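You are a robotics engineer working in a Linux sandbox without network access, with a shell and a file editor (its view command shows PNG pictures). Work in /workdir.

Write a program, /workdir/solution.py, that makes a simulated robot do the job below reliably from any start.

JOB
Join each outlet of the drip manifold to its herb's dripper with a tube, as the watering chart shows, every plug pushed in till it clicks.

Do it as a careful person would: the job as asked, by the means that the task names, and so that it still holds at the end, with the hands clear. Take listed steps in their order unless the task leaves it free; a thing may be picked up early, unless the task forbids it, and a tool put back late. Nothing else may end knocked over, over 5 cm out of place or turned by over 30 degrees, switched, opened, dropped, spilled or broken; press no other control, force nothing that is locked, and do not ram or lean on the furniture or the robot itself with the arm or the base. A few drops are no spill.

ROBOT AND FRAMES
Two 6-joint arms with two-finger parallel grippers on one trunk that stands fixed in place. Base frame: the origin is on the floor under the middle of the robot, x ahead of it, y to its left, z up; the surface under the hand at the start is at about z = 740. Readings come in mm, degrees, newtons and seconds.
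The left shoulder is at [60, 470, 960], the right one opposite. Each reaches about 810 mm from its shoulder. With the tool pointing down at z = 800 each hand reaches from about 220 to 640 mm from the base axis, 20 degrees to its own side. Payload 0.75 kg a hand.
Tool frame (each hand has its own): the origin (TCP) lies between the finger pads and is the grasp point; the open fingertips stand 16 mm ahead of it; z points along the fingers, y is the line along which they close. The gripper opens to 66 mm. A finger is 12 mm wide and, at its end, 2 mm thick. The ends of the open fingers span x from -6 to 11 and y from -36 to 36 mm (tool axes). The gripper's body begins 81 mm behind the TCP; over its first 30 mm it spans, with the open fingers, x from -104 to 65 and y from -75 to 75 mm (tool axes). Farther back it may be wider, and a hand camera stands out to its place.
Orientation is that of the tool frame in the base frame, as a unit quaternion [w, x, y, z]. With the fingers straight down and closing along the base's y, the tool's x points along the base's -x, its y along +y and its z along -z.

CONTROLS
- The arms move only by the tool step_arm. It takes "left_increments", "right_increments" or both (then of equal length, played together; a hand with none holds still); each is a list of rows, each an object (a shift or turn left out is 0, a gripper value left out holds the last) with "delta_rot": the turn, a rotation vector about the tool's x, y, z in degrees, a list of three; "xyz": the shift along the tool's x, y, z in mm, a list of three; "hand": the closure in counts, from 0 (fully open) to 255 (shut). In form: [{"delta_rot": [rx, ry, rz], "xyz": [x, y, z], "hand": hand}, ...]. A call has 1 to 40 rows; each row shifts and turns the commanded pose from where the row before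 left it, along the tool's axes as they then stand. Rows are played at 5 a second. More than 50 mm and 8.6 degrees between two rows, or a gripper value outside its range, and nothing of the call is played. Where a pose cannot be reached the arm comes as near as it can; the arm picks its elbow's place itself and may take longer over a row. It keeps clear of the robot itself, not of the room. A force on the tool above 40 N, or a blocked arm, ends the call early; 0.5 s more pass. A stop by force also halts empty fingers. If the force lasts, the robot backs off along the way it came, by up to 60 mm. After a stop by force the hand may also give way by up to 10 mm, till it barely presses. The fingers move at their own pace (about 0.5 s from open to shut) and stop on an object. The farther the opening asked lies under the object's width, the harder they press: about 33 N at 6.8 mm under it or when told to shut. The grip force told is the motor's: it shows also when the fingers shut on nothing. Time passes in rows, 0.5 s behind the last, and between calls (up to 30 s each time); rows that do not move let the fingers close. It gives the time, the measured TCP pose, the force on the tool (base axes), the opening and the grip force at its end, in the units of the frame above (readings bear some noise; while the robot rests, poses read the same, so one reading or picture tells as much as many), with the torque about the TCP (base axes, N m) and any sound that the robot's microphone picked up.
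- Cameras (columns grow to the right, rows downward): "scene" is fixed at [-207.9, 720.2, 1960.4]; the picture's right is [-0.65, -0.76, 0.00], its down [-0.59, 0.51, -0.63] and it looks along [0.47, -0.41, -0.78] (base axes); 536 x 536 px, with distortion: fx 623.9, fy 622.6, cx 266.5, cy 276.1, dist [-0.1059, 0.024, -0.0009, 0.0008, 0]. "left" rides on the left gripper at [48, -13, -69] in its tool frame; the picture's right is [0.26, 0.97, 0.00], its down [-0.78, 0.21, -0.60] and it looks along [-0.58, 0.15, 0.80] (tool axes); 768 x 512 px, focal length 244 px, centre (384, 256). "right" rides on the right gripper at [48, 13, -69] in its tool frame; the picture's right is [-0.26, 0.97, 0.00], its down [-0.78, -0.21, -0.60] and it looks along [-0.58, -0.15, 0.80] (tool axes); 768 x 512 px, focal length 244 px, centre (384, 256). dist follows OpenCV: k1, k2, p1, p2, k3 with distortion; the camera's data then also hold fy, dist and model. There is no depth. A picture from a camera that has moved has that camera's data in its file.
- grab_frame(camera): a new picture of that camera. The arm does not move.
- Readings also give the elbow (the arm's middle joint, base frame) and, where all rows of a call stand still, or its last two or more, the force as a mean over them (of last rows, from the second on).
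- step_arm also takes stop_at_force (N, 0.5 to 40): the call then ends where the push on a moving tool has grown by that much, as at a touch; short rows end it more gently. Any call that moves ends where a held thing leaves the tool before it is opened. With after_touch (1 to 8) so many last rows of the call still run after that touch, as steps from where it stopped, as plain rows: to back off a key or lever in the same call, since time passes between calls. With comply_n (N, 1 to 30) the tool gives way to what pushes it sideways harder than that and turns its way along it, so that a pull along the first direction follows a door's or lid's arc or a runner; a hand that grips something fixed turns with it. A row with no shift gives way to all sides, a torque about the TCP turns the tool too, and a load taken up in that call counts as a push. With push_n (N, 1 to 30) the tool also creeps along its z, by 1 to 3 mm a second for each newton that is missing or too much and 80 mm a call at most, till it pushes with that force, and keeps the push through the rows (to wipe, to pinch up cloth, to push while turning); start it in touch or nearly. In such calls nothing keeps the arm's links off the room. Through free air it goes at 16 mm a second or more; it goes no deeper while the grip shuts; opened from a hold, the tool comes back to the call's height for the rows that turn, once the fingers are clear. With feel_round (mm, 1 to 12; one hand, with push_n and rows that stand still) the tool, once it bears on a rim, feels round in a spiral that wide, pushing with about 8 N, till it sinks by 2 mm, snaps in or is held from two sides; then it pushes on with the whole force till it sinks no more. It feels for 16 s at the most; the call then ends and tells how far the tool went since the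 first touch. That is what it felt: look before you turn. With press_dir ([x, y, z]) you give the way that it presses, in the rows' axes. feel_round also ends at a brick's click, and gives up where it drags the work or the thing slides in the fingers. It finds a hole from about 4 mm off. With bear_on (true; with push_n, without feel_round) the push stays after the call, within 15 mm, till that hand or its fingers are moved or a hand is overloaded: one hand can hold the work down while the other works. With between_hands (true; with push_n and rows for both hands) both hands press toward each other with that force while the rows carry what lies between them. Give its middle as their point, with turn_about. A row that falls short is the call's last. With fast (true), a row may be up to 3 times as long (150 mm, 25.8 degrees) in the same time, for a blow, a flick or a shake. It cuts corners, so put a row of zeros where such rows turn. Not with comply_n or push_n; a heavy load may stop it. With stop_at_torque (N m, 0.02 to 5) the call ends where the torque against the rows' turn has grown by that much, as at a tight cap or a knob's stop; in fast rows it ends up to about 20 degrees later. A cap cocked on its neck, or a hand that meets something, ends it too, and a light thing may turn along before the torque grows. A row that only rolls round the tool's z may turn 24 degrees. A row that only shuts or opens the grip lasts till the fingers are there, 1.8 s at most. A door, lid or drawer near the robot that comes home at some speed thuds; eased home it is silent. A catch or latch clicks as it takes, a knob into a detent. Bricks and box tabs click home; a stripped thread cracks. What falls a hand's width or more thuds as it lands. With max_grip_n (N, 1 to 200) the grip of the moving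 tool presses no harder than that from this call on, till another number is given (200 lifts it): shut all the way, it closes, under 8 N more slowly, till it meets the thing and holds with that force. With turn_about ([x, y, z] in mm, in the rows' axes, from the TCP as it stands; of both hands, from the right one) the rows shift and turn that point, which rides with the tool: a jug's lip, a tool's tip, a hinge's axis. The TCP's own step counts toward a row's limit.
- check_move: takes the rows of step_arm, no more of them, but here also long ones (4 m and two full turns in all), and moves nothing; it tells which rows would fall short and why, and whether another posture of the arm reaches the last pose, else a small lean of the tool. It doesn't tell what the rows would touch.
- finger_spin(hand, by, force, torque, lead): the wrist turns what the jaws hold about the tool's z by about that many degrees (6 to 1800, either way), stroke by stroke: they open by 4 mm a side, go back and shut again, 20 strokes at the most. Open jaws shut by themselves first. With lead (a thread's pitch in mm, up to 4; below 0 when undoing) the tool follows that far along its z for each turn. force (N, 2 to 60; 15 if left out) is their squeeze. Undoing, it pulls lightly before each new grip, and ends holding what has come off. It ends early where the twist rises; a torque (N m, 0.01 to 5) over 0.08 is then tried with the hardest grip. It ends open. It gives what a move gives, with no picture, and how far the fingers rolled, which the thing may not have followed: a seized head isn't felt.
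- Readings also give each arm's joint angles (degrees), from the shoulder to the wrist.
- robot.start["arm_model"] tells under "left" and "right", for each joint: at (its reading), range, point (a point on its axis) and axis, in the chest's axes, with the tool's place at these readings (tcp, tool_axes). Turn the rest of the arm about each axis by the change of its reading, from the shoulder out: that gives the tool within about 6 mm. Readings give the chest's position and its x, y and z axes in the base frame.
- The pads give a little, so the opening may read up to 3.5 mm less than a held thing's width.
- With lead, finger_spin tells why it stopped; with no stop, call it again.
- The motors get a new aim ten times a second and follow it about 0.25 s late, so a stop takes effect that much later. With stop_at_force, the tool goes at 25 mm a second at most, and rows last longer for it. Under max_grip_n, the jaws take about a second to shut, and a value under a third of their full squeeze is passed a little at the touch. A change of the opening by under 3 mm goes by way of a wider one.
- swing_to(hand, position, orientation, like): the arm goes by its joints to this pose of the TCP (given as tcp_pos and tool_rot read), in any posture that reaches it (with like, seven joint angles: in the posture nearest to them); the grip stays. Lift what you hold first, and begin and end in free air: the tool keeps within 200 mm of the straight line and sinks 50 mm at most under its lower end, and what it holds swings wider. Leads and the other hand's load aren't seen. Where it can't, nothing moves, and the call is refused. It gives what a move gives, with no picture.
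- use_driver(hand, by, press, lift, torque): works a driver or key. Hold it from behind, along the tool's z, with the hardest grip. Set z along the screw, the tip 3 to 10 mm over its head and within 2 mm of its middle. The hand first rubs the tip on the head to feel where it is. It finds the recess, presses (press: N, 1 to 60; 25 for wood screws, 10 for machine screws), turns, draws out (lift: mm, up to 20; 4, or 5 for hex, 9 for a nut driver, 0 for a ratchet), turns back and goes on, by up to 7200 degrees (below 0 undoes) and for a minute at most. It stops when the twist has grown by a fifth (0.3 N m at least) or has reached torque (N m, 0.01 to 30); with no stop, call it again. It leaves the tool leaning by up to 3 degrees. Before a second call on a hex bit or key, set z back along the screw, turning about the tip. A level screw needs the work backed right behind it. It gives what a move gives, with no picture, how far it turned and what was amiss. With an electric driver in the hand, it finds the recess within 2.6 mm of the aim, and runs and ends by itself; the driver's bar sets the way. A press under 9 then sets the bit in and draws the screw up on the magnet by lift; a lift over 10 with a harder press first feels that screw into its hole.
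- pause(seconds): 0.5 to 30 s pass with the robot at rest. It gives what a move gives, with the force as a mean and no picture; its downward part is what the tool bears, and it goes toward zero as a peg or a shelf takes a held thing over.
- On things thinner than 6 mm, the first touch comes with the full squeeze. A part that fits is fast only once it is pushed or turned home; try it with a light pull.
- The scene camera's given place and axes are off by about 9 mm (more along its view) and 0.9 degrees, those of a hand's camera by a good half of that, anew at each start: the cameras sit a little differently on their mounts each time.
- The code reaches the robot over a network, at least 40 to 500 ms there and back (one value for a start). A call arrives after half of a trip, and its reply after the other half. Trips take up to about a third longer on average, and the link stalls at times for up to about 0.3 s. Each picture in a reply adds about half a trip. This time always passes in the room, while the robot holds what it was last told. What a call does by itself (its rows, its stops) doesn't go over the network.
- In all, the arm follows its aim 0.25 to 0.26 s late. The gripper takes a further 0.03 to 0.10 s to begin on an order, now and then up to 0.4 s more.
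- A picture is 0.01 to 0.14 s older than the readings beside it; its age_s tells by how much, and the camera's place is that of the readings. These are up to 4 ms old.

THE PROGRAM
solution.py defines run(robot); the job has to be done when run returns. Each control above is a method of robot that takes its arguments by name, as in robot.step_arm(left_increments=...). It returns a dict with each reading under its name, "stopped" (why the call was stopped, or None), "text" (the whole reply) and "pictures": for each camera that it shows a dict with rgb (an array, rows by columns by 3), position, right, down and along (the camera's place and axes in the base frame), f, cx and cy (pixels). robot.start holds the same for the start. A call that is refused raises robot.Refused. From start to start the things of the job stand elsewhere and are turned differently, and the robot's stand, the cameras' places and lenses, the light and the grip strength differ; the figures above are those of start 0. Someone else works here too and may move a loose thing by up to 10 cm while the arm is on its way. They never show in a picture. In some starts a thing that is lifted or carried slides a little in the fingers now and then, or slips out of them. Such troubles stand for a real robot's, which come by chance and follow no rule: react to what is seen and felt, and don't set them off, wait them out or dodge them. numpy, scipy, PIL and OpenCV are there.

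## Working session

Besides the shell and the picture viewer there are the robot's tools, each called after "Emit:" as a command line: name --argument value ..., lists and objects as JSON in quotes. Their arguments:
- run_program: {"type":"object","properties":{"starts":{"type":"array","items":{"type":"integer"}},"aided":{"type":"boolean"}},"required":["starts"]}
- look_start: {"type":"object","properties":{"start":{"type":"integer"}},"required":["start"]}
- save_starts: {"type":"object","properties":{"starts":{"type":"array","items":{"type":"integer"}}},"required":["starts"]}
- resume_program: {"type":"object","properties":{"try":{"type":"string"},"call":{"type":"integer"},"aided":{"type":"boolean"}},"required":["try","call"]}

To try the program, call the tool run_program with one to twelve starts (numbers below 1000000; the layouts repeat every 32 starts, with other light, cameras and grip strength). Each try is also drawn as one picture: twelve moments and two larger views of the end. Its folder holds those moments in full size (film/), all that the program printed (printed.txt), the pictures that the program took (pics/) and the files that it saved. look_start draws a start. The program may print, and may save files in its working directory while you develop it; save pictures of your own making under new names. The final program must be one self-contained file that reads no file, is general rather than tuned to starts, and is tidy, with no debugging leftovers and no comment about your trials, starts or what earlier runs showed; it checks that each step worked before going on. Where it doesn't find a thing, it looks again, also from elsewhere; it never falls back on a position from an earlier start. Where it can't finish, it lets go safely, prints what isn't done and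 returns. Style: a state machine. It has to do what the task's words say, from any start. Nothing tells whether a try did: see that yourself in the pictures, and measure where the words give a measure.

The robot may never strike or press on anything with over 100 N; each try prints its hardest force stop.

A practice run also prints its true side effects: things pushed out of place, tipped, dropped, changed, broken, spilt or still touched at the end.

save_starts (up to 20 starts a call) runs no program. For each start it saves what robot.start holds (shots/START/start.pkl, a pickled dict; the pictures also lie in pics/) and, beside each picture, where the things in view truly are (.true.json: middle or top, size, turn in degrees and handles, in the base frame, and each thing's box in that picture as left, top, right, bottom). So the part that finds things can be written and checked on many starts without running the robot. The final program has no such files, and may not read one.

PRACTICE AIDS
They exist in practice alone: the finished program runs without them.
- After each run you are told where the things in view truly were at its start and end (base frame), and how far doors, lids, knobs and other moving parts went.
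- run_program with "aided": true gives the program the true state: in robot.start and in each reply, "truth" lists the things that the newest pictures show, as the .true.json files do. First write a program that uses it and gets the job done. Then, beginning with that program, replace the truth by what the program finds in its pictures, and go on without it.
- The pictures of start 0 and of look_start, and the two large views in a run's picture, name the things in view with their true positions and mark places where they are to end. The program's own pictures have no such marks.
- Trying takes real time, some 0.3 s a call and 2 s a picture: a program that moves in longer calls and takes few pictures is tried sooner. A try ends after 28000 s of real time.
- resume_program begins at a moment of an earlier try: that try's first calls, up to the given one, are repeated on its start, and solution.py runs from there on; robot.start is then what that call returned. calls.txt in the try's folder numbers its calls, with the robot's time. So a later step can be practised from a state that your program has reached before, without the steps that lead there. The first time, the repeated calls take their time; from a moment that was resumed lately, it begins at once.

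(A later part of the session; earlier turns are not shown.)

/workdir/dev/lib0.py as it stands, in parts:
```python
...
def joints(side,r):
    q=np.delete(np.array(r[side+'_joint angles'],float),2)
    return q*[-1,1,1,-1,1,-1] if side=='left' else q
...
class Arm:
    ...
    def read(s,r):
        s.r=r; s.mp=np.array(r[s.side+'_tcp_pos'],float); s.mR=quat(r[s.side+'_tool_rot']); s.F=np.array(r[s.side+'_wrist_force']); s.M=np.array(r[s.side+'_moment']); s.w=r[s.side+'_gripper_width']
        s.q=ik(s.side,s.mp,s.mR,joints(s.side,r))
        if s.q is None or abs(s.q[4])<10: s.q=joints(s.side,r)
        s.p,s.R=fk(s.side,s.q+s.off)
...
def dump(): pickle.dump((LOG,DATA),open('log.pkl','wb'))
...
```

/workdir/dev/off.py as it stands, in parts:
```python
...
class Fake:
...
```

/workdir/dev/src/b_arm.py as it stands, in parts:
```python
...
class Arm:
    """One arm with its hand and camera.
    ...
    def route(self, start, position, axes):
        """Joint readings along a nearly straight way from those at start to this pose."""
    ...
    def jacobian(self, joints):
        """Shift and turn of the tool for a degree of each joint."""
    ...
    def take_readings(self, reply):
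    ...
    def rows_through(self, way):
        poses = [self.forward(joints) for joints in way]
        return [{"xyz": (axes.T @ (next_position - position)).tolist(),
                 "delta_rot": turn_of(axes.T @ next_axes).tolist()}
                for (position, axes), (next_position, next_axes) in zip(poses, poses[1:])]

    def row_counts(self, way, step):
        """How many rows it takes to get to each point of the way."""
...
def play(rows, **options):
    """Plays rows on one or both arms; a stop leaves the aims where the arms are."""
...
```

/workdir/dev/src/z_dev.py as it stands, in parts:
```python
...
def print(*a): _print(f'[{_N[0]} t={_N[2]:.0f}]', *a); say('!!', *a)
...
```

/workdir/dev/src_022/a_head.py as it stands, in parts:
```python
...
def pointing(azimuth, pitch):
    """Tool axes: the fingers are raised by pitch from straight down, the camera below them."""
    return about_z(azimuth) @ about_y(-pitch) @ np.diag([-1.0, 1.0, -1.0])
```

```bash
cd /workdir/runs; for r in 019 020 021; do echo == $r; tail -32 ${r}_start3/solution.py | grep -n -A40 "def run(robot)" | tail -30; done; head -20 021_start3/out.txt; head -5 021_start3/printed.txt
```

```text
== 019
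9:def run(robot):
10-    rb = _Proxy(robot); job = Job(rb); state = State.SURVEY; states = {}
11-    look, settle = Arm.look, Arm.settle
12-    def look2(s):
13-        p = look(s); say(f'{_N[0]} PIC {_N[1] - 1} {s.side}')
14-        _LOG.append(dict(call=_N[0], side=s.side, joints=p.joints, opening=p.opening, focal=p.focal, centre=p.centre, truth=rb.truth)); return p
15-    def settle2(s, position, axes, *a, **k):
16-        settle(s, position, axes, *a, **k); say('    settled', s.position - position)
17-    Arm.look, Arm.settle = look2, settle2
18-    if RESUME:
19-        name, d = pickle.load(open(f'/workdir/runs/{RESUME[0]}/log.pkl', 'rb'))[1][RESUME[1]]
20-        _restore(job, d); state = State[name]; _N[0] = RESUME[1]
21-    advance = job.advance
22-    def advance2(state):
23-        states[_N[0]] = (state.name, pickle.loads(pickle.dumps(_state(job))))
24-        say(f'== {state.name} call {_N[0]} outlet {job.outlet} real {_time.time() - _T0:.0f}'); return advance(state)
25-    job.advance = advance2
26-    try:
27-        job.run(state)
28-    except Exception:
29-        say(traceback.format_exc()); _print(traceback.format_exc()[-600:])
30-    states[10 ** 6] = ('DONE', _state(job))
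31-    _print('taken', sorted(job.outlets.taken), sorted(job.drippers.taken), f'calls {_N[0]} pics {_N[1]} t {_N[2]:.0f} real {_time.time() - _T0:.0f}')
32-    pickle.dump((_LOG, states), open('log.pkl', 'wb'))
== 020
9:def run(robot):
10-    rb = _Proxy(robot); job = Job(rb); state = State.SURVEY; states = {}
11-    look, settle = Arm.look, Arm.settle
12-    def look2(s):
13-        p = look(s); say(f'{_N[0]} PIC {_N[1] - 1} {s.side}')
14-        _LOG.append(dict(call=_N[0], side=s.side, joints=p.joints, opening=p.opening, focal=p.focal, centre=p.centre, truth=rb.truth)); return p
15-    def settle2(s, position, axes, *a, **k):
16-        settle(s, position, axes, *a, **k); say('    settled', s.position - position)
17-    Arm.look, Arm.settle = look2, settle2
18-    if RESUME:
19-        name, d = pickle.load(open(f'/workdir/runs/{RESUME[0]}/log.pkl', 'rb'))[1][RESUME[1]]
20-        _restore(job, d); state = State[name]; _N[0] = RESUME[1]
21-    advance = job.advance
22-    def advance2(state):
23-        states[_N[0]] = (state.name, pickle.loads(pickle.dumps(_state(job))))
24-        say(f'== {state.name} call {_N[0]} outlet {job.outlet} real {_time.time() - _T0:.0f}'); return advance(state)
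25-    job.advance = advance2
26-    try:
27-        job.run(state)
28-    except Exception:
29-        say(traceback.format_exc()); _print(traceback.format_exc()[-600:])
30-    states[10 ** 6] = ('DONE', _state(job))
31-    _print('taken', sorted(job.outlets.taken), sorted(job.drippers.taken), f'calls {_N[0]} pics {_N[1]} t {_N[2]:.0f} real {_time.time() - _T0:.0f}')
32-    pickle.dump((_LOG, states), open('log.pkl', 'wb'))
== 021
9:def run(robot):
10-    rb = _Proxy(robot); job = Job(rb); state = State.SURVEY; states = {}
11-    look, settle = Arm.look, Arm.settle
12-    def look2(s):
13-        p = look(s); say(f'{_N[0]} PIC {_N[1] - 1} {s.side}', *[(*map(int, t['centre']), t['tilt']) for t in rb.truth or [] if t['name'] == 'tube plug' and t['centre'][2] > 845])
14-        _LOG.append(dict(call=_N[0], side=s.side, joints=p.joints, opening=p.opening, focal=p.focal, centre=p.centre, truth=rb.truth)); return p
15-    def settle2(s, position, axes, *a, **k):
16-        settle(s, position, axes, *a, **k); say('    settled', s.position - position)
17-    Arm.look, Arm.settle = look2, settle2
18-    if RESUME:
19-        name, d = pickle.load(open(f'/workdir/runs/{RESUME[0]}/log.pkl', 'rb'))[1][RESUME[1]]
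20-        _restore(job, d); state = State[name]; _N[0] = RESUME[1]
21-    advance = job.advance
22-    def advance2(state):
23-        states[_N[0]] = (state.name, pickle.loads(pickle.dumps(_state(job))))
24-        say(f'== {state.name} call {_N[0]} outlet {job.outlet} real {_time.time() - _T0:.0f}'); return advance(state)
25-    job.advance = advance2
26-    try:
27-        job.run(state)
28-    except Exception:
29-        say(traceback.format_exc()); _print(traceback.format_exc()[-600:])
30-    states[10 ** 6] = ('DONE', _state(job))
31-    _print('taken', sorted(job.outlets.taken), sorted(job.drippers.taken), f'calls {_N[0]} pics {_N[1]} t {_N[2]:.0f} real {_time.time() - _T0:.0f}')
32-    pickle.dump((_LOG, states), open('log.pkl', 'wb'))
== SURVEY call 0 outlet None real 0
1 t=2 l6 [380 419 999] F=[ 4 -1  0] w=65.9 r6 [ 380 -253 1000] F=[3 4 1] w=65.9
2 PIC 0 right
3 PIC 1 left
4 t=3 l3 [489 419 998] F=[-3 -1 -1] w=65.9 r3 [ 490 -251  999] F=[-4 -2 -2] w=65.9
5 PIC 2 right
6 PIC 3 left
7 t=6 r11 [ 468 -119  928] F=[1 1 2] w=65.9
8 PIC 4 right
9 t=9 r10 [388  22 947] F=[-3 -6 -1] w=65.9
10 PIC 5 right
11 t=11 r5 [432  49 959] F=[-1  0  1] w=65.9
12 PIC 6 right
13 t=13 r6 [371  11 887] F=[ 2  5 -2] w=65.9
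14 PIC 7 right
15 t=14 r4 [381  -3 957] F=[ 1  3 -2] w=65.9
16 PIC 8 right
17 t=18 r13 [ 339 -253 1032] F=[2 3 2] w=65.9
18 t=20 l11 [468 251 928] F=[0 0 3] w=65.9
19 PIC 9 left
[64 t=83] INSERT: the plug has not clicked
taken [] [] calls 64 pics 25 t 83 real 266
```

```bash
cd /workdir; cp -r dev/src dev/src_023; cat > dev/probe1.py <<'EOF'

import pickle
def run(robot):
    L, R = Arm(robot, 'left'), Arm(robot, 'right'); L.partner, R.partner = R, L
    rng = np.random.default_rng(1); log = []
    def rec(r, tag):
        log.append(dict(tag=tag, t=r['time'], stopped=r.get('stopped'), **{a.side: dict(aim=a.aim.copy(), q=a.joints.copy(), F=r[a.side + '_wrist_force'], M=r[a.side + '_moment'], text=r.get('text'), keys={k: v for k, v in r.items() if k.startswith(a.side)}) for a in (L, R)}))
    rec(robot.start, 'start')
    def go(goals, tag, still=0):
        n = int(max(a.row_counts([a.aim, g], 30)[-1] for a, g in goals.items())) + 1
        rows = {a: a.rows_through(np.linspace(a.aim, g, n + 1)) + [{}] * still for a, g in goals.items()}
        for a, g in goals.items(): a.aim = g
        rec(play(rows), tag)
    for poses in ((((404, 250, 900), -10, 48), ((404, -60, 900), 15, 48)), (((520, 300, 930), -60, 50), ((520, -120, 930), 60, 50)), (((380, 400, 860), 20, 0), ((450, -300, 860), -30, 5))):
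        base = {a: a.route(a.joints, np.array(p[0], float), pointing(p[1], p[2]))[-1] for a, p in zip((L, R), poses)}
        go(base, 'far')
        for i in range(16):
            goals = {}
            for a in (L, R):
                step = rng.choice([0, 0.3, 0.7, 1.5, 3], 6) * rng.choice([-1, 1], 6)
                step = np.where(np.abs(a.aim + step - base[a]) > 3.5, -step, step)
                goals[a] = a.aim + step
            go(goals, 'small')
            if i % 4 == 3:
                r = robot.pause(seconds=1.0); L.take_readings(r); R.take_readings(r); rec(r, 'pause')
    pickle.dump(log, open('log.pkl', 'wb'))
EOF
cat dev/src/a_head.py dev/src/b_arm.py dev/src/c_picture.py dev/probe1.py > solution.py; python -m py_compile solution.py
```

```text
(no output)
```

Emit:
run_program --starts '[7,9,3,0,12]' --aided true

```text
start 7: the program ran to its end; ended at 84 s after 63 calls; force stops 0; side effects: none; picture: runs/024_start7/film.png
truly, at the start (base frame, mm): drip tube middle [548.0, 322.0, 743.0]; tube plug middle [456.0, 375.0, 747.0], turned -116.0 degrees; tube plug middle [439.0, 341.0, 747.0], turned -117.0 degrees; drip tube middle [579.0, 430.0, 743.0]; tube plug middle [475.0, 462.0, 747.0], turned -97.0 degrees; tube plug middle [470.0, 425.0, 747.0], turned -97.0 degrees; drip tube middle [416.0, 487.0, 743.0]; tube plug middle [318.0, 512.0, 747.0], turned -110.0 degrees; tube plug middle [305.0, 477.0, 747.0], turned -110.0 degrees; drip tube middle [438.0, -219.0, 743.0]; tube plug middle [335.0, -182.0, 747.0], turned -99.0 degrees; tube plug middle [329.0, -220.0, 747.0], turned -99.0 degrees; drip tube middle [476.0, -327.0, 743.0]; tube plug middle [369.0, -306.0, 747.0], turned -91.0 degrees; tube plug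 middle [368.0, -344.0, 747.0], turned -91.0 degrees; drip tube middle [608.0, -370.0, 743.0]
truly, at the end (base frame, mm): drip tube middle [548.0, 322.0, 743.0]; tube plug middle [456.0, 375.0, 747.0], turned -116.0 degrees; tube plug middle [439.0, 341.0, 747.0], turned -117.0 degrees; drip tube middle [579.0, 430.0, 743.0]; tube plug middle [475.0, 462.0, 747.0], turned -97.0 degrees; tube plug middle [470.0, 425.0, 747.0], turned -97.0 degrees; drip tube middle [416.0, 487.0, 743.0]; tube plug middle [318.0, 512.0, 747.0], turned -110.0 degrees; tube plug middle [305.0, 477.0, 747.0], turned -110.0 degrees; drip tube middle [438.0, -219.0, 743.0]; tube plug middle [335.0, -182.0, 747.0], turned -99.0 degrees; tube plug middle [329.0, -220.0, 747.0], turned -99.0 degrees; drip tube middle [476.0, -327.0, 743.0]; tube plug middle [369.0, -306.0, 747.0], turned -91.0 degrees; tube plug middle [368.0, -344.0, 747.0], turned -91.0 degrees; drip tube middle [608.0, -370.0, 743.0]

start 9: the program ran to its end; ended at 96 s after 63 calls; force stops 0; side effects: none; picture: runs/024_start9/film.png
truly, at the start (base frame, mm): drip tube middle [541.0, 264.0, 778.0]; tube plug middle [454.0, 307.0, 747.0], turned -106.0 degrees; tube plug middle [444.0, 270.0, 747.0], turned -106.0 degrees; drip tube middle [679.0, 385.0, 743.0]; tube plug middle [599.0, 459.0, 747.0], turned -123.0 degrees; tube plug middle [578.0, 428.0, 747.0], turned -123.0 degrees; drip tube middle [478.0, 424.0, 743.0]; tube plug middle [374.0, 457.0, 747.0], turned -97.0 degrees; tube plug middle [369.0, 420.0, 747.0], turned -97.0 degrees; drip tube middle [463.0, -136.0, 743.0]; tube plug middle [365.0, -109.0, 747.0], turned -57.0 degrees; tube plug middle [385.0, -141.0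, 747.0], turned -57.0 degrees; drip tube middle [449.0, -300.0, 743.0]; tube plug middle [343.0, -273.0, 747.0], turned -94.0 degrees; tube plug middle [340.0, -310.0, 747.0], turned -94.0 degrees; drip tube middle [550.0, -403.0, 743.0]
truly, at the end (base frame, mm): drip tube middle [541.0, 264.0, 778.0]; tube plug middle [454.0, 307.0, 747.0], turned -106.0 degrees; tube plug middle [444.0, 270.0, 747.0], turned -106.0 degrees; drip tube middle [679.0, 385.0, 743.0]; tube plug middle [599.0, 459.0, 747.0], turned -123.0 degrees; tube plug middle [578.0, 428.0, 747.0], turned -123.0 degrees; drip tube middle [478.0, 424.0, 743.0]; tube plug middle [374.0, 457.0, 747.0], turned -97.0 degrees; tube plug middle [369.0, 420.0, 747.0], turned -97.0 degrees; drip tube middle [463.0, -136.0, 743.0]; tube plug middle [365.0, -109.0, 747.0], turned -57.0 degrees; tube plug middle [385.0, -141.0, 747.0], turned -57.0 degrees; drip tube middle [449.0, -300.0, 743.0]; tube plug middle [343.0, -273.0, 747.0], turned -94.0 degrees; tube plug middle [340.0, -310.0, 747.0], turned -94.0 degrees; drip tube middle [550.0, -403.0, 743.0]

start 3: the program ran to its end; ended at 74 s after 63 calls; force stops 0; side effects: none; picture: runs/024_start3/film.png
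truly, at the start (base frame, mm): drip tube middle [516.0, 357.0, 743.0]; tube plug middle [411.0, 386.0, 747.0], turned -95.0 degrees; tube plug middle [408.0, 348.0, 747.0], turned -96.0 degrees; drip tube middle [406.0, 406.0, 743.0]; tube plug middle [319.0, 443.0, 747.0], turned -128.0 degrees; tube plug middle [296.0, 414.0, 747.0], turned -128.0 degrees; drip tube middle [630.0, 475.0, 743.0]; tube plug middle [533.0, 525.0, 747.0], turned -107.0 degrees; tube plug middle [522.0, 488.0, 747.0], turned -107.0 degrees; drip tube middle [632.0, -180.0, 743.0]; tube plug middle [522.0, -201.0, 747.0], turned -52.0 degrees; tube plug middle [546.0, -231.0, 747.0], turned -52.0 degrees; drip tube middle [516.0, -192.0, 749.0]; tube plug middle [419.0, -147.0, 747.0], turned -107.0 degrees; tube plug middle [408.0, -183.0, 747.0], turned -107.0 degrees; drip tube middle [550.0, -315.0, 743.0]
truly, at the end (base frame, mm): drip tube middle [516.0, 357.0, 743.0]; tube plug middle [411.0, 386.0, 747.0], turned -95.0 degrees; tube plug middle [408.0, 348.0, 747.0], turned -96.0 degrees; drip tube middle [406.0, 406.0, 743.0]; tube plug middle [319.0, 443.0, 747.0], turned -128.0 degrees; tube plug middle [296.0, 414.0, 747.0], turned -128.0 degrees; drip tube middle [630.0, 475.0, 743.0]; tube plug middle [533.0, 525.0, 747.0], turned -107.0 degrees; tube plug middle [522.0, 488.0, 747.0], turned -107.0 degrees; drip tube middle [632.0, -180.0, 743.0]; tube plug middle [522.0, -201.0, 747.0], turned -52.0 degrees; drip tube middle [516.0, -192.0, 749.0]; tube plug middle [419.0, -147.0, 747.0], turned -107.0 degrees; tube plug middle [408.0, -183.0, 747.0], turned -107.0 degrees; drip tube middle [550.0, -315.0, 743.0]; tube plug middle [444.0, -341.0, 747.0], turned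 -66.0 degrees

start 0: the program ran to its end; ended at 84 s after 63 calls; force stops 0; side effects: none; picture: runs/024_start0/film.png
truly, at the start (base frame, mm): drip tube middle [558.0, 322.0, 743.0]; tube plug middle [476.0, 317.0, 747.0], turned -117.0 degrees; tube plug middle [459.0, 283.0, 747.0], turned -117.0 degrees; drip tube middle [441.0, 471.0, 743.0]; tube plug middle [332.0, 452.0, 747.0], turned -57.0 degrees; tube plug middle [352.0, 420.0, 747.0], turned -57.0 degrees; drip tube middle [617.0, 572.0, 743.0]; tube plug middle [512.0, 543.0, 747.0], turned -64.0 degrees; tube plug middle [528.0, 509.0, 747.0], turned -64.0 degrees; drip tube middle [470.0, -190.0, 743.0]; tube plug middle [391.0, -111.0, 747.0], turned -124.0 degrees; tube plug middle [362.0, -163.0, 747.0], turned -116.0 degrees; drip tube middle [465.0, -244.0, 745.0]; tube plug middle [357.0, -236.0, 747.0], turned -85.0 degrees; tube plug middle [359.0, -277.0, 747.0], turned -80.0 degrees; drip tube middle [426.0, -341.0, 743.0]
truly, at the end (base frame, mm): drip tube middle [558.0, 322.0, 743.0]; tube plug middle [476.0, 317.0, 747.0], turned -117.0 degrees; tube plug middle [459.0, 283.0, 747.0], turned -117.0 degrees; drip tube middle [441.0, 471.0, 743.0]; tube plug middle [332.0, 452.0, 747.0], turned -57.0 degrees; tube plug middle [352.0, 420.0, 747.0], turned -57.0 degrees; drip tube middle [617.0, 572.0, 743.0]; tube plug middle [512.0, 543.0, 747.0], turned -64.0 degrees; tube plug middle [528.0, 509.0, 747.0], turned -64.0 degrees; drip tube middle [470.0, -190.0, 743.0]; tube plug middle [391.0, -111.0, 747.0], turned -124.0 degrees; tube plug middle [362.0, -163.0, 747.0], turned -116.0 degrees; drip tube middle [465.0, -244.0, 745.0]; tube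 plug middle [357.0, -236.0, 747.0], turned -85.0 degrees; tube plug middle [359.0, -277.0, 747.0], turned -80.0 degrees; drip tube middle [426.0, -341.0, 743.0]

start 12: the program ran to its end; ended at 90 s after 63 calls; force stops 0; side effects: none; picture: runs/024_start12/film.png
truly, at the start (base frame, mm): drip tube middle [530.0, 350.0, 744.0]; tube plug middle [444.0, 293.0, 747.0], turned -58.0 degrees; tube plug middle [464.0, 261.0, 747.0], turned -57.0 degrees; drip tube middle [442.0, 370.0, 743.0]; tube plug middle [339.0, 404.0, 747.0], turned -98.0 degrees; tube plug middle [333.0, 366.0, 747.0], turned -98.0 degrees; drip tube middle [502.0, 488.0, 743.0]; tube plug middle [408.0, 541.0, 747.0], turned -109.0 degrees; tube plug middle [395.0, 505.0, 747.0], turned -109.0 degrees; drip tube middle [592.0, -176.0, 743.0]; tube plug middle [483.0, -196.0, 747.0], turned -59.0 degrees; tube plug middle [502.0, -228.0, 747.0], turned -59.0 degrees; drip tube middle [413.0, -235.0, 744.0]; tube plug middle [305.0, -209.0, 747.0], turned -72.0 degrees; tube plug middle [317.0, -245.0, 747.0], turned -72.0 degrees; drip tube middle [445.0, -308.0, 743.0]
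truly, at the end (base frame, mm): drip tube middle [530.0, 350.0, 744.0]; tube plug middle [444.0, 293.0, 747.0], turned -58.0 degrees; tube plug middle [464.0, 261.0, 747.0], turned -57.0 degrees; drip tube middle [442.0, 370.0, 743.0]; tube plug middle [339.0, 404.0, 747.0], turned -98.0 degrees; tube plug middle [333.0, 366.0, 747.0], turned -98.0 degrees; drip tube middle [502.0, 488.0, 743.0]; tube plug middle [408.0, 541.0, 747.0], turned -109.0 degrees; tube plug middle [395.0, 505.0, 747.0], turned -109.0 degrees; drip tube middle [592.0, -176.0, 743.0]; tube plug middle [483.0, -196.0, 747.0], turned -59.0 degrees; tube plug middle [502.0, -228.0, 747.0], turned -59.0 degrees; drip tube middle [413.0, -235.0, 744.0]; tube plug middle [305.0, -209.0, 747.0], turned -72.0 degrees; tube plug middle [317.0, -245.0, 747.0], turned -72.0 degrees; drip tube middle [445.0, -308.0, 743.0]
```

```bash
cd /workdir/dev; cat > fr.py <<'EOF'
exec(open('off.py').read())
rb=Fake(pickle.load(open('/workdir/shots/0/start.pkl','rb'))); A={k:Arm(rb,k) for k in('left','right')}
def load(s,side,run='024'):
    L=pickle.load(open(f'/workdir/runs/{run}_start{s}/log.pkl','rb')); a=A[side]; out=[]
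    for e in L:
        d=e[side]; J=a.jacobian(d['q']); J=np.vstack([J[:3]*180/np.pi/1000,J[3:]])
        out.append((e['tag'],d['aim'],d['q'],J.T@np.r_[d['F'],d['M']],d))
    return out
if __name__=='__main__':
    D=load(7,'right')
    print(D[5][4]['text']); print(D[6][4]['text'])
    for i in range(1,24):
        t,aim,q,tau,d=D[i]; print(t[:5].ljust(5),'da',aim-D[i-1][1],'dq',q-D[i-1][2],'lead',aim-q,'tau',tau)
EOF
python fr.py | sed 's/  */ /g'
```

```text
time: 8.1
left_tcp_pos: [410.9, 243.7, 925.9]
left_tool_rot: [0.432, 0.062, 0.899, -0.041]
left_wrist_force: [-0.5, 1.0, -2.6]
left_moment: [-0.03, 0.04, -0.03]
left_gripper_width: 66.0
left_grip_force: 0.1
left_joint angles: [45.6, 1.1, 0.0, 132.9, -88.7, 27.4, 114.5]
left_elbow: [106.0, 422.9, 1258.8]
right_tcp_pos: [418.9, -91.5, 909.8]
right_tool_rot: [0.407, -0.099, 0.908, 0.022]
right_wrist_force: [-0.5, 1.4, 1.7]
right_moment: [-0.02, -0.07, -0.04]
right_gripper_width: 66.0
right_grip_force: 0.0
right_joint angles: [59.1, 22.0, 0.0, 103.1, -64.5, 38.9, 93.6]
right_elbow: [145.9, -325.9, 1216.1]
left joints allow a turn about the tool's z of: [290.0, -60.0]
right joints allow a turn about the tool's z of: [80.0, -270.0]
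chest position: [0.1, 0.0, 960.2]
chest axes: [[1.0, 0.0, 0.0], [0.0, 1.0, 0.0], [0.0, 0.0, 1.0]]
time: 9.8
left_tcp_pos: [411.3, 244.1, 926.7]
left_tool_rot: [0.433, 0.061, 0.899, -0.04]
left_wrist_force: [-0.2, 0.3, -2.2]
left_mean force: [0.18, 0.75, -2.92]
left_moment: [-0.08, 0.01, -0.04]
left_gripper_width: 66.0
left_grip_force: 0.0
left_joint angles: [45.6, 1.1, 0.0, 132.8, -88.4, 27.7, 114.2]
left_elbow: [106.0, 422.9, 1258.8]
right_tcp_pos: [418.7, -91.6, 909.3]
right_tool_rot: [0.406, -0.1, 0.908, 0.022]
right_wrist_force: [0.4, 0.7, 0.7]
right_mean force: [0.21, 0.56, 0.96]
right_moment: [-0.01, 0.0, -0.03]
right_gripper_width: 66.0
right_grip_force: 0.0
right_joint angles: [59.1, 22.0, 0.0, 103.1, -64.5, 38.9, 93.6]
right_elbow: [145.9, -325.9, 1216.1]
chest position: [0.1, 0.0, 960.2]
chest axes: [[1.0, 0.0, 0.0], [0.0, 1.0, 0.0], [0.0, 0.0, 1.0]]
far da [ 6.75 -5.71 43.09 -65.47 -56.71 41.32] dq [ 6.56 -4.82 42.54 -65.15 -56.29 41.11] lead [ 0.18 -0.89 0.55 -0.32 -0.41 0.21] tau [ 0.25 -0.05 -1.42 -0.31 -0.62 -0. ]
small da [-0.3 -3. 0.3 0.7 1.5 0.7] dq [ 0.05 -2.95 0.52 -0.04 1.21 1.29] lead [-0.16 -0.94 0.33 0.43 -0.13 -0.37] tau [ 0.51 0.93 -0.31 -0.11 -0.59 -0.1 ]
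small da [-3. -0.3 -0.7 -0.3 0. 1.5] dq [-3.01 -0.61 -0.02 0.54 0.03 0.88] lead [-0.15 -0.63 -0.35 -0.42 -0.16 0.25] tau [ 0.32 1.03 0.4 0.11 -0.27 -0.05]
small da [ 0.7 0.7 -0.3 0. 0.7 -1.5] dq [ 0.28 -0.02 -0.07 -0.26 0.44 -0.76] lead [ 0.27 0.09 -0.58 -0.16 0.1 -0.49] tau [-0.35 0.44 1.05 0.26 0.34 0.05]
small da [ 0.3 0.7 3. 0.3 0.3 -3. ] dq [ 0.32 0.26 2.03 0.36 0.45 -3.25] lead [ 0.25 0.54 0.39 -0.22 -0.05 -0.24] tau [ 0.65 -0.93 -0.89 -0.19 -0.21 0. ]
pause da [0. 0. 0. 0. 0. 0.] dq [-0.02 0. 0.06 0.06 -0.1 -0.11] lead [ 0.27 0.53 0.33 -0.27 0.05 -0.13] tau [ 0.07 -0.39 -0.48 -0.1 -0.08 0.01]
small da [ 0.3 0. 0.7 0. -0.3 3. ] dq [ 0.39 0.02 0.84 -0.54 -0.05 3.28] lead [ 0.18 0.51 0.19 0.27 -0.2 -0.41] tau [-0.34 -0.17 -0.17 -0.06 0.11 0. ]
small da [ 0.7 0.3 -1.5 -1.5 -3. -3. ] dq [ 0.75 0.26 -0.81 -1.39 -3.05 -2.65] lead [ 0.12 0.56 -0.5 0.16 -0.15 -0.76] tau [-0.52 -0.66 0.66 0.18 0.62 0.07]
small da [3. 3. 0.7 3. 0. 1.5] dq [ 3. 3.03 -0.04 2.83 -0.14 1.1 ] lead [ 0.12 0.53 0.24 0.33 -0.01 -0.36] tau [ 0.41 -0.88 -0.41 -0.15 -0.07 -0.08]
small da [ 0. -1.5 -1.5 0. 0.7 -0.3] dq [ 0.02 -0.1 -0.74 -0.03 0.9 0.13] lead [ 0.1 -0.87 -0.51 0.36 -0.21 -0.79] tau [-0.24 1.68 1.05 0.24 -0.04 0.02]
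pause da [0. 0. 0. 0. 0. 0.] dq [ 0.02 -0.02 -0.16 0.14 0.07 -0.19] lead [ 0.08 -0.85 -0.35 0.22 -0.28 -0.6 ] tau [ 0.24 1.7 0.87 0.28 -0.25 0.03]
small da [-3. -3. 0.3 -1.5 0. 3. ] dq [-2.79 -3.14 0.08 -0.84 -0.21 1.81] lead [-0.13 -0.71 -0.13 -0.44 -0.07 0.59] tau [ 0.57 0.72 -0.28 0.01 -0.5 -0.01]
small da [ 0. 1.5 -1.5 0. 0. -0.3] dq [ 0.03 0.1 -1.13 -0. 0.05 0.14] lead [-0.16 0.69 -0.5 -0.44 -0.12 0.15] tau [-0.13 -0.18 1.02 0.22 0.45 0. ]
small da [ 0. 0. 0. -0.3 0.7 0.3] dq [-0.04 0.04 -0.09 -0.63 0.43 0.38] lead [-0.12 0.65 -0.41 -0.11 0.15 0.07] tau [-0.28 -0.54 0.2 0.03 0.25 0.02]
small da [ 3. -1.5 0.3 -0.7 -0.7 0. ] dq [ 2.76 -0.12 -0.06 -0.74 -0.4 0.27] lead [ 0.12 -0.73 -0.04 -0.07 -0.15 -0.2 ] tau [ 0.3 0.27 -0.45 -0.09 -0.32 -0.02]
pause da [0. 0. 0. 0. 0. 0.] dq [-0.02 -0.15 0.14 -0.48 -0.38 0.17] lead [ 0.15 -0.57 -0.18 0.41 0.24 -0.37] tau [ 0.31 0.59 -0.96 -0.19 -0.58 -0.03]
small da [ 0. 3. 0.7 -0.7 1.5 0.3] dq [ 0. 1.62 0.36 -0.15 1.58 -0.13] lead [ 0.15 0.8 0.16 -0.14 0.16 0.06] tau [ 0.08 -0.58 -0.39 -0.05 -0.05 0.03]
small da [ 0. -1.5 -3. -1.5 1.5 0.7] dq [ 0.05 0.07 -2.45 -0.98 1.81 0.43] lead [ 0.09 -0.77 -0.39 -0.65 -0.16 0.33] tau [-0.36 1.2 0.96 0.29 0.08 0.05]
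small da [-0.3 -0.3 1.5 0.7 0. 0. ] dq [-0. -0.31 0.97 -0.28 0.03 0.84] lead [-0.21 -0.75 0.14 0.33 -0.19 -0.51] tau [ 0.58 0.28 -1.17 -0.29 -0.7 -0.05]
small da [-0.7 3. -0.3 0.3 0.3 -3. ] dq [-0.56 1.54 0.13 0.29 0.09 -2.96] lead [-0.35 0.71 -0.28 0.34 0.02 -0.55] tau [-0.3 -0.33 0.54 0.14 0.39 0.02]
pause da [0. 0. 0. 0. 0. 0.] dq [-0.01 0.13 -0.05 0.08 0.03 -0.06] lead [-0.34 0.58 -0.23 0.26 -0.01 -0.48] tau [-0.57 -0.57 0.27 0.03 0.46 0.03]
far da [-32.78 -0.67 -5.05 -53.78 -66.48 7.34] dq [-33.05 -0.09 -4.4 -51.7 -66.28 5.67] lead [-0.07 -0.01 -0.88 -1.82 -0.21 1.2 ] tau [ 0.22 -0.43 0.17 0. -0.2 -0. ]
small da [-1.5 0. 0.3 0.3 0. 0.7] dq [-1.32 -0.01 -0.39 -0.91 -0.57 1.45] lead [-0.25 0. -0.19 -0.61 0.35 0.44] tau [-0.07 -0.26 0.32 -0.12 -0.18 -0.07]
```

```bash
cd /workdir/dev; cat > fr2.py <<'EOF'
exec(open('fr.py').read().split("if __name__")[0])
import matplotlib; matplotlib.use('Agg'); import matplotlib.pyplot as plt
EOF
python fr2.py 2>&1 | tail -1; cat > fr2.py <<'EOF'
exec(open('fr.py').read().split("if __name__")[0])
for s in (7,9,3,0,12):
  for side in ('left','right'):
    D=load(s,side)
    for blk in range(3):
        E=D[1+21*blk:22+21*blk]; aim=np.array([e[1] for e in E]); q=np.array([e[2] for e in E]); tau=np.array([e[3] for e in E])
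        da=np.diff(aim,axis=0); lead=(aim-q)[1:]; tau=tau[1:]; dq=np.diff(q,axis=0); o=[]
        for j in range(6):
            p=(dq[:,j]>.4)&(da[:,j]>0); m=(dq[:,j]<-.4)&(da[:,j]<0)
            o.append(f'{(lead[p,j].mean()-lead[m,j].mean())/2:5.2f}±{np.r_[lead[p,j]-lead[p,j].mean(),lead[m,j]-lead[m,j].mean()].std():.2f} c{(lead[p,j].mean()+lead[m,j].mean())/2:5.2f} t{(tau[m,j].mean()-tau[p,j].mean())/2:4.2f}')
        print(s,side[0],blk,'|'.join(o))
EOF
python fr2.py 2>&1 | sed 's/0\././g'
```

```text
ModuleNotFoundError: No module named 'matplotlib'
7 l 0  .34±.11 c-.14 t.14| .52±.13 c-.05 t.42| .48±.15 c .04 t.81| .06±.42 c-.03 t-.12| .10±.09 c-.08 t.04| .02±.37 c-.18 t.02
7 l 1  .27±.06 c .02 t-.08| .70±.11 c-.17 t.80| .57±.15 c-.06 t.83| .11±.16 c-.10 t-.07| .14±.05 c .07 t.17| .22±.33 c .09 t.04
7 l 2  .32±.06 c .13 t.17| .62±.07 c .09 t.53| .43±.12 c-.08 t.96| .12±.12 c .21 t-.00| .12±.18 c-.07 t.17| .16±.17 c .08 t.03
7 r 0  .17±.07 c-.05 t.07| .72±.12 c-.04 t.74| .37±.08 c-.10 t.78| .27±.26 c .05 t.11| .07±.13 c-.08 t.09| .26±.33 c-.25 t.03
7 r 1  .18±.08 c-.01 t.05| .71±.00 c-.24 t.66| .43±.13 c-.26 t.84| .08±.33 c-.99 t.02| .24±.18 c .26 t.19| .07±.36 c .68 t.04
7 r 2  .17±.07 c .08 t-.10| .64±.08 c-.12 t.14| .42±.22 c-.25 t.97| .17±.09 c-1.04 t-.01| .18±.16 c .09 t-.10| .31±.16 c .35 t.06
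9 l 0  .19±.15 c-.02 t.22| .53±.18 c-.01 t.40| .57±.10 c .17 t.67|-.02±.47 c .49 t-.03| .18±.19 c .02 t.04|-.03±.50 c-.42 t.03
9 l 1  .27±.06 c .06 t.13| .62±.08 c-.44 t.75| .49±.14 c .10 t1.05| .25±.19 c .44 t-.02| .18±.13 c .19 t.35| .06±.23 c-.12 t.02
9 l 2  .23±.10 c .16 t.11| .59±.15 c-.14 t.52| .51±.16 c .08 t1.02| .14±.17 c .66 t.05| .13±.20 c-.11 t.14| .14±.17 c-.09 t.04
9 r 0  .17±.03 c .09 t.01| .67±.13 c-.04 t.83| .27±.09 c-.24 t.74| .01±.25 c-.30 t.14| .14±.08 c .11 t.32| .19±.31 c-.07 t.06
9 r 1  .15±.11 c-.07 t.38| .68±.10 c-.30 t1.01| .51±.13 c-.39 t.70| .03±.34 c-1.17 t.04| .17±.24 c .39 t.21|-.00±.35 c .82 t.05
9 r 2  .26±.16 c-.11 t-.18| .63±.11 c-.16 t-.32| .49±.16 c-.22 t1.07| .21±.10 c-1.09 t.01| .13±.23 c .17 t-.15| .39±.10 c .47 t.07
3 l 0  .11±.21 c-.08 t.10| .43±.06 c-.14 t.54| .38±.16 c .06 t.72| .07±.55 c-.46 t-.04| .25±.20 c-.15 t.04|-.05±.42 c .17 t.04
3 l 1  .19±.03 c .01 t.05| .65±.10 c-.23 t.87| .33±.11 c-.04 t.87|-.07±.23 c .18 t-.07| .20±.12 c .17 t.39| .13±.13 c-.02 t.05
3 l 2  .28±.19 c .17 t.15| .58±.08 c .11 t.53| .37±.08 c-.06 t.97| .17±.17 c .47 t.00| .15±.21 c-.05 t.11| .48±.19 c-.22 t.06
3 r 0  .30±.08 c .04 t.02| .61±.09 c .05 t.71| .37±.15 c-.23 t1.00| .16±.16 c-.10 t.08| .15±.13 c-.11 t.23| .39±.41 c-.31 t.05
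3 r 1  .32±.10 c-.04 t.21| .70±.10 c-.27 t.45| .45±.11 c-.28 t.97| .12±.39 c-.74 t.04| .13±.18 c .29 t.26| .10±.44 c .64 t.04
3 r 2  .32±.06 c .03 t.11| .63±.06 c-.04 t.22| .62±.18 c-.24 t1.03| .17±.15 c-.82 t.02| .16±.24 c .08 t-.07| .41±.23 c .52 t.08
0 l 0  .16±.17 c-.12 t.23| .49±.05 c-.09 t.69| .40±.11 c-.04 t.75| .20±.61 c-.23 t-.04| .18±.22 c-.30 t.03|-.04±.49 c .10 t.04
0 l 1  .20±.09 c-.05 t.20| .65±.09 c-.21 t.80| .41±.15 c .02 t.83| .14±.18 c-.09 t-.07| .08±.12 c .23 t.20| .18±.25 c .12 t.04
0 l 2  .26±.10 c .07 t.12| .67±.13 c .18 t.47| .21±.16 c .05 t.74| .14±.17 c .15 t.01| .17±.18 c-.09 t.02| .30±.09 c .16 t.04
0 r 0  .17±.11 c .05 t.16| .65±.13 c .05 t.78| .55±.15 c-.22 t.96|-.06±.25 c .17 t.14| .13±.21 c .10 t.02| .29±.35 c-.27 t.06
0 r 1  .26±.17 c .04 t.16| .72±.15 c-.14 t1.12| .59±.15 c-.42 t.92| .01±.22 c-1.07 t.03| .17±.23 c .43 t.36| .25±.34 c .85 t.04
0 r 2  .24±.14 c .17 t.00| .65±.06 c .10 t-.06| .42±.07 c-.42 t1.09| .18±.18 c-1.16 t.04| .08±.23 c .29 t-.12| .33±.13 c .93 t.07
12 l 0  .30±.11 c-.15 t.30| .48±.11 c-.07 t.54| .47±.14 c .06 t.82|-.04±.49 c .10 t-.07| .24±.10 c .04 t.09| .04±.28 c-.24 t.04
12 l 1  .30±.12 c .13 t.21| .56±.14 c-.38 t.68| .41±.17 c .09 t.88| .18±.33 c-.02 t-.07| .27±.09 c .14 t.36| .21±.23 c .28 t.06
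12 l 2  .26±.07 c .11 t.10| .52±.10 c .09 t.55| .45±.22 c .05 t1.03| .07±.15 c .60 t-.01| .03±.18 c-.29 t.16| .23±.26 c-.08 t.04
12 r 0  .18±.08 c .04 t.12| .63±.07 c-.03 t.63| .32±.13 c-.16 t.88| .32±.29 c .26 t.05|-.04±.11 c .08 t.10| .28±.47 c-.29 t.05
12 r 1  .26±.09 c .11 t.28| .68±.03 c-.10 t.72| .51±.11 c-.48 t.89| .15±.43 c-1.19 t.07| .09±.14 c .29 t.29|-.03±.33 c .97 t.02
12 r 2  .07±.15 c .18 t-.04| .61±.13 c .05 t.06| .65±.34 c-.48 t1.35| .13±.15 c-.90 t-.00| .17±.27 c .23 t-.25| .46±.30 c .32 t.06
```

```bash
cd /workdir/dev; cat > fr2.py <<'EOF'
exec(open('fr.py').read().split("if __name__")[0])
for side in ('left','right'):
  for blk in range(3):
    Y=[];X=[]
    for s in (7,9,3,0,12):
        D=load(s,side); E=D[1+21*blk:22+21*blk]; aim=np.array([e[1] for e in E]); q=np.array([e[2] for e in E])
        lead=(aim-q)[1:]; Y.append(lead-lead.mean(0)); 
    Y=np.array(Y); print(side,blk,q[0],'common sd',Y.mean(0).std(0),'private sd',(Y-Y.mean(0)).std((0,1)))
D=[load(s,'right') for s in (7,9,3,0,12)]
for i in range(1,22):
    print(D[0][i][0][:3],D[0][i][1]-D[0][i-1][1],'|',*[np.array([(d[i][1]-d[i][2])[j] for d in D]).round(1) for j in (1,3,4)])
EOF
python fr2.py 2>&1 | sed 's/0\././g; s/  */ /g'
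```

```text
left 0 [ -44.17 2.74 134.52 9.77 25.29 -115.83] common sd [.23 .4 .37 .24 .17 .25] private sd [.14 .1 .12 .46 .14 .37]
left 1 [ -5.82 15.72 109.81 112.81 -42.53 -78.83] common sd [.25 .52 .38 .15 .14 .15] private sd [.08 .13 .17 .18 .13 .19]
left 2 [-12.18 7.27 122.41 -.18 5.39 -32.46] common sd [.25 .47 .37 .15 .14 .22] private sd [.1 .11 .15 .14 .17 .18]
right 0 [ 61.35 25.24 10.71 -65.3 36.75 95.46] common sd [.19 .67 .35 .13 .09 .25] private sd [.07 .1 .14 .26 .12 .34]
right 1 [ 29.62 25.17 95.81 -119.07 -26.53 102.18] common sd [.25 .6 .43 .24 .14 .25] private sd [.1 .11 .13 .31 .17 .31]
right 2 [ 25.76 21.34 101.65 -4.23 54.31 57.73] common sd [.2 .43 .41 .15 .17 .3 ] private sd [.11 .08 .19 .13 .18 .17]
far [ 6.75 -5.71 43.09 -65.47 -56.71 41.32] | [-.9 -.8 -1. -.8 -.9] [-.3 -.6 -.2 -.3 -.2] [-.4 .1 -.4 -.4 -.3]
sma [-.3 -3. .3 .7 1.5 .7] | [-.9 -.8 -.7 -.7 -.6] [ .4 -.6 .3 .1 .4] [-.1 .2 -. -.1 .2]
sma [-3. -.3 -.7 -.3 . 1.5] | [-.6 -.6 -.6 -.4 -.6] [-.4 -.1 .3 -.1 .4] [-.2 .2 . .3 .1]
sma [ .7 .7 -.3 . .7 -1.5] | [.1 .2 .2 .3 . ] [-.2 -.6 .4 -.1 .1] [.1 .3 .2 .1 .2]
sma [ .3 .7 3. .3 .3 -3. ] | [.5 .9 .7 .9 .7] [-.2 -.4 .6 .2 .4] [-. .4 .2 .2 .1]
pau [. . . . . .] | [.5 .8 .6 .9 .7] [-.3 -.5 .6 .3 .4] [. .4 .2 .2 .1]
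sma [ .3 . .7 . -.3 3. ] | [.5 .8 .7 .8 .6] [ .3 -. . -.2 .1] [-.2 .2 -.2 -.2 -.2]
sma [ .7 .3 -1.5 -1.5 -3. -3. ] | [.6 .6 .6 .8 .7] [ .2 -.7 -.5 -.3 .3] [-.2 -. -.3 -.2 .2]
sma [3. 3. .7 3. . 1.5] | [.5 .9 .6 .7 .7] [ .3 -.2 . .1 .6] [-. .2 -. -.4 -.2]
sma [ . -1.5 -1.5 . .7 -.3] | [-.9 -.8 -.7 -.8 -.9] [ .4 -.4 -.4 -. -.4] [-.2 .1 . .2 -.1]
pau [. . . . . .] | [-.9 -.7 -.7 -.8 -.8] [ .2 -.3 -.3 . -.4] [-.3 .1 -.1 .1 -.1]
sma [-3. -3. .3 -1.5 . 3. ] | [-.7 -.8 -.4 -.8 -.7] [-.4 -.5 -. .6 -.6] [-.1 .1 -.1 .3 -.1]
sma [ . 1.5 -1.5 . . -.3] | [.7 .6 .8 .4 .7] [-.4 -.5 -. .3 -.4] [-.1 .2 -. . -.3]
sma [ . . . -.3 .7 .3] | [.7 .6 .6 .4 .5] [-.1 -.2 -. .4 -.3] [ .2 .3 .2 .3 -.1]
sma [ 3. -1.5 .3 -.7 -.7 . ] | [-.7 -.9 -.7 -.6 -.9] [-.1 -.4 -.5 .2 .1] [-.1 -. -.2 .2 . ]
pau [. . . . . .] | [-.6 -.8 -.7 -.5 -.9] [ .4 -.4 -.5 .1 .2] [ .2 -. -.1 .1 -.1]
sma [ . 3. .7 -.7 1.5 .3] | [.8 .6 .8 .6 .6] [-.1 .1 -.4 .4 .1] [ .2 .4 .1 .2 -. ]
sma [ . -1.5 -3. -1.5 1.5 .7] | [-.8 -.8 -.7 -.5 -.9] [-.7 -.2 -.1 .2 -.3] [-.2 .2 -.2 .6 .1]
sma [-.3 -.3 1.5 .7 . . ] | [-.8 -1. -.7 -.7 -.9] [ .3 -.1 .2 .2 .2] [-.2 .1 -. .1 -.2]
sma [-.7 3. -.3 .3 .3 -3. ] | [.7 .5 .6 .7 .5] [ .3 .2 -. .1 .1] [ . .3 -.1 .1 -.2]
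pau [. . . . . .] | [.6 .5 .5 .7 .5] [ .3 -. -.2 .2 -. ] [-. .3 -.1 .1 -.2]
```

```bash
cd /workdir; python - <<'EOF'
s=open('dev/probe1.py').read()
i=s.index("    for poses in"); 
s=s[:i]+'''    for poses in ((((404, 250, 900), -10, 48), ((404, -60, 900), 15, 48)),):
        base = {a: a.route(a.joints, np.array(p[0], float), pointing(p[1], p[2]))[-1] for a, p in zip((L, R), poses)}
        go(base, 'far')
        for d in [0.2] * 12 + [-0.2] * 14 + [0] * 3:
            go({a: a.aim + d for a in (L, R)}, 'ramp')
        for d in [2, 2, -2, 2, -2, -2, 2, -2]:
            goals = {a: a.aim + d for a in (L, R)}
            rows = {a: a.rows_through(np.linspace(a.aim, g, 7)) for a, g in goals.items()}
            for a, g in goals.items(): a.aim = g
            rec(play(rows), 'slow')
    pickle.dump(log, open('log.pkl', 'wb'))
'''
open('dev/probe2.py','w').write(s)
EOF
cat dev/src/a_head.py dev/src/b_arm.py dev/src/c_picture.py dev/probe2.py > solution.py
```

```text
(no output)
```

Emit:
run_program --starts '[7,9]' --aided true

```text
start 7: the program ran to its end; ended at 48 s after 38 calls; force stops 0; side effects: none; picture: runs/025_start7/film.png
truly, at the start (base frame, mm): drip tube middle [548.0, 322.0, 743.0]; tube plug middle [456.0, 375.0, 747.0], turned -116.0 degrees; tube plug middle [439.0, 341.0, 747.0], turned -117.0 degrees; drip tube middle [579.0, 430.0, 743.0]; tube plug middle [475.0, 462.0, 747.0], turned -97.0 degrees; tube plug middle [470.0, 425.0, 747.0], turned -97.0 degrees; drip tube middle [416.0, 487.0, 743.0]; tube plug middle [318.0, 512.0, 747.0], turned -110.0 degrees; tube plug middle [305.0, 477.0, 747.0], turned -110.0 degrees; drip tube middle [438.0, -219.0, 743.0]; tube plug middle [335.0, -182.0, 747.0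], turned -99.0 degrees; tube plug middle [329.0, -220.0, 747.0], turned -99.0 degrees; drip tube middle [476.0, -327.0, 743.0]; tube plug middle [369.0, -306.0, 747.0], turned -91.0 degrees; tube plug middle [368.0, -344.0, 747.0], turned -91.0 degrees; drip tube middle [608.0, -370.0, 743.0]
truly, at the end (base frame, mm): drip tube middle [548.0, 322.0, 743.0]; tube plug middle [456.0, 375.0, 747.0], turned -116.0 degrees; tube plug middle [439.0, 341.0, 747.0], turned -117.0 degrees; drip tube middle [579.0, 430.0, 743.0]; tube plug middle [475.0, 462.0, 747.0], turned -97.0 degrees; tube plug middle [470.0, 425.0, 747.0], turned -97.0 degrees; drip tube middle [416.0, 487.0, 743.0]; tube plug middle [318.0, 512.0, 747.0], turned -110.0 degrees; tube plug middle [305.0, 477.0, 747.0], turned -110.0 degrees; drip tube middle [438.0, -219.0, 743.0]; drip tube middle [476.0, -327.0, 743.0]; tube plug middle [369.0, -306.0, 747.0], turned -91.0 degrees; tube plug middle [368.0, -344.0, 747.0], turned -91.0 degrees; drip tube middle [608.0, -370.0, 743.0]; tube plug middle [500.0, -359.0, 747.0], turned -85.0 degrees; tube plug middle [503.0, -397.0, 747.0], turned -85.0 degrees

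start 9: the program ran to its end; ended at 56 s after 38 calls; force stops 0; side effects: none; picture: runs/025_start9/film.png
truly, at the start (base frame, mm): drip tube middle [541.0, 264.0, 778.0]; tube plug middle [454.0, 307.0, 747.0], turned -106.0 degrees; tube plug middle [444.0, 270.0, 747.0], turned -106.0 degrees; drip tube middle [679.0, 385.0, 743.0]; tube plug middle [599.0, 459.0, 747.0], turned -123.0 degrees; tube plug middle [578.0, 428.0, 747.0], turned -123.0 degrees; drip tube middle [478.0, 424.0, 743.0]; tube plug middle [374.0, 457.0, 747.0], turned -97.0 degrees; tube plug middle [369.0, 420.0, 747.0], turned -97.0 degrees; drip tube middle [463.0, -136.0, 743.0]; tube plug middle [365.0, -109.0, 747.0], turned -57.0 degrees; tube plug middle [385.0, -141.0, 747.0], turned -57.0 degrees; drip tube middle [449.0, -300.0, 743.0]; tube plug middle [343.0, -273.0, 747.0], turned -94.0 degrees; tube plug middle [340.0, -310.0, 747.0], turned -94.0 degrees; drip tube middle [550.0, -403.0, 743.0]
truly, at the end (base frame, mm): drip tube middle [541.0, 264.0, 778.0]; tube plug middle [454.0, 307.0, 747.0], turned -106.0 degrees; tube plug middle [444.0, 270.0, 747.0], turned -106.0 degrees; drip tube middle [679.0, 385.0, 743.0]; tube plug middle [599.0, 459.0, 747.0], turned -123.0 degrees; tube plug middle [578.0, 428.0, 747.0], turned -123.0 degrees; drip tube middle [478.0, 424.0, 743.0]; tube plug middle [374.0, 457.0, 747.0], turned -97.0 degrees; tube plug middle [369.0, 420.0, 747.0], turned -97.0 degrees; drip tube middle [463.0, -136.0, 743.0]; tube plug middle [365.0, -109.0, 747.0], turned -57.0 degrees; tube plug middle [385.0, -141.0, 747.0], turned -57.0 degrees; drip tube middle [449.0, -300.0, 743.0]; tube plug middle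 [343.0, -273.0, 747.0], turned -94.0 degrees; tube plug middle [340.0, -310.0, 747.0], turned -94.0 degrees; drip tube middle [550.0, -403.0, 743.0]
```

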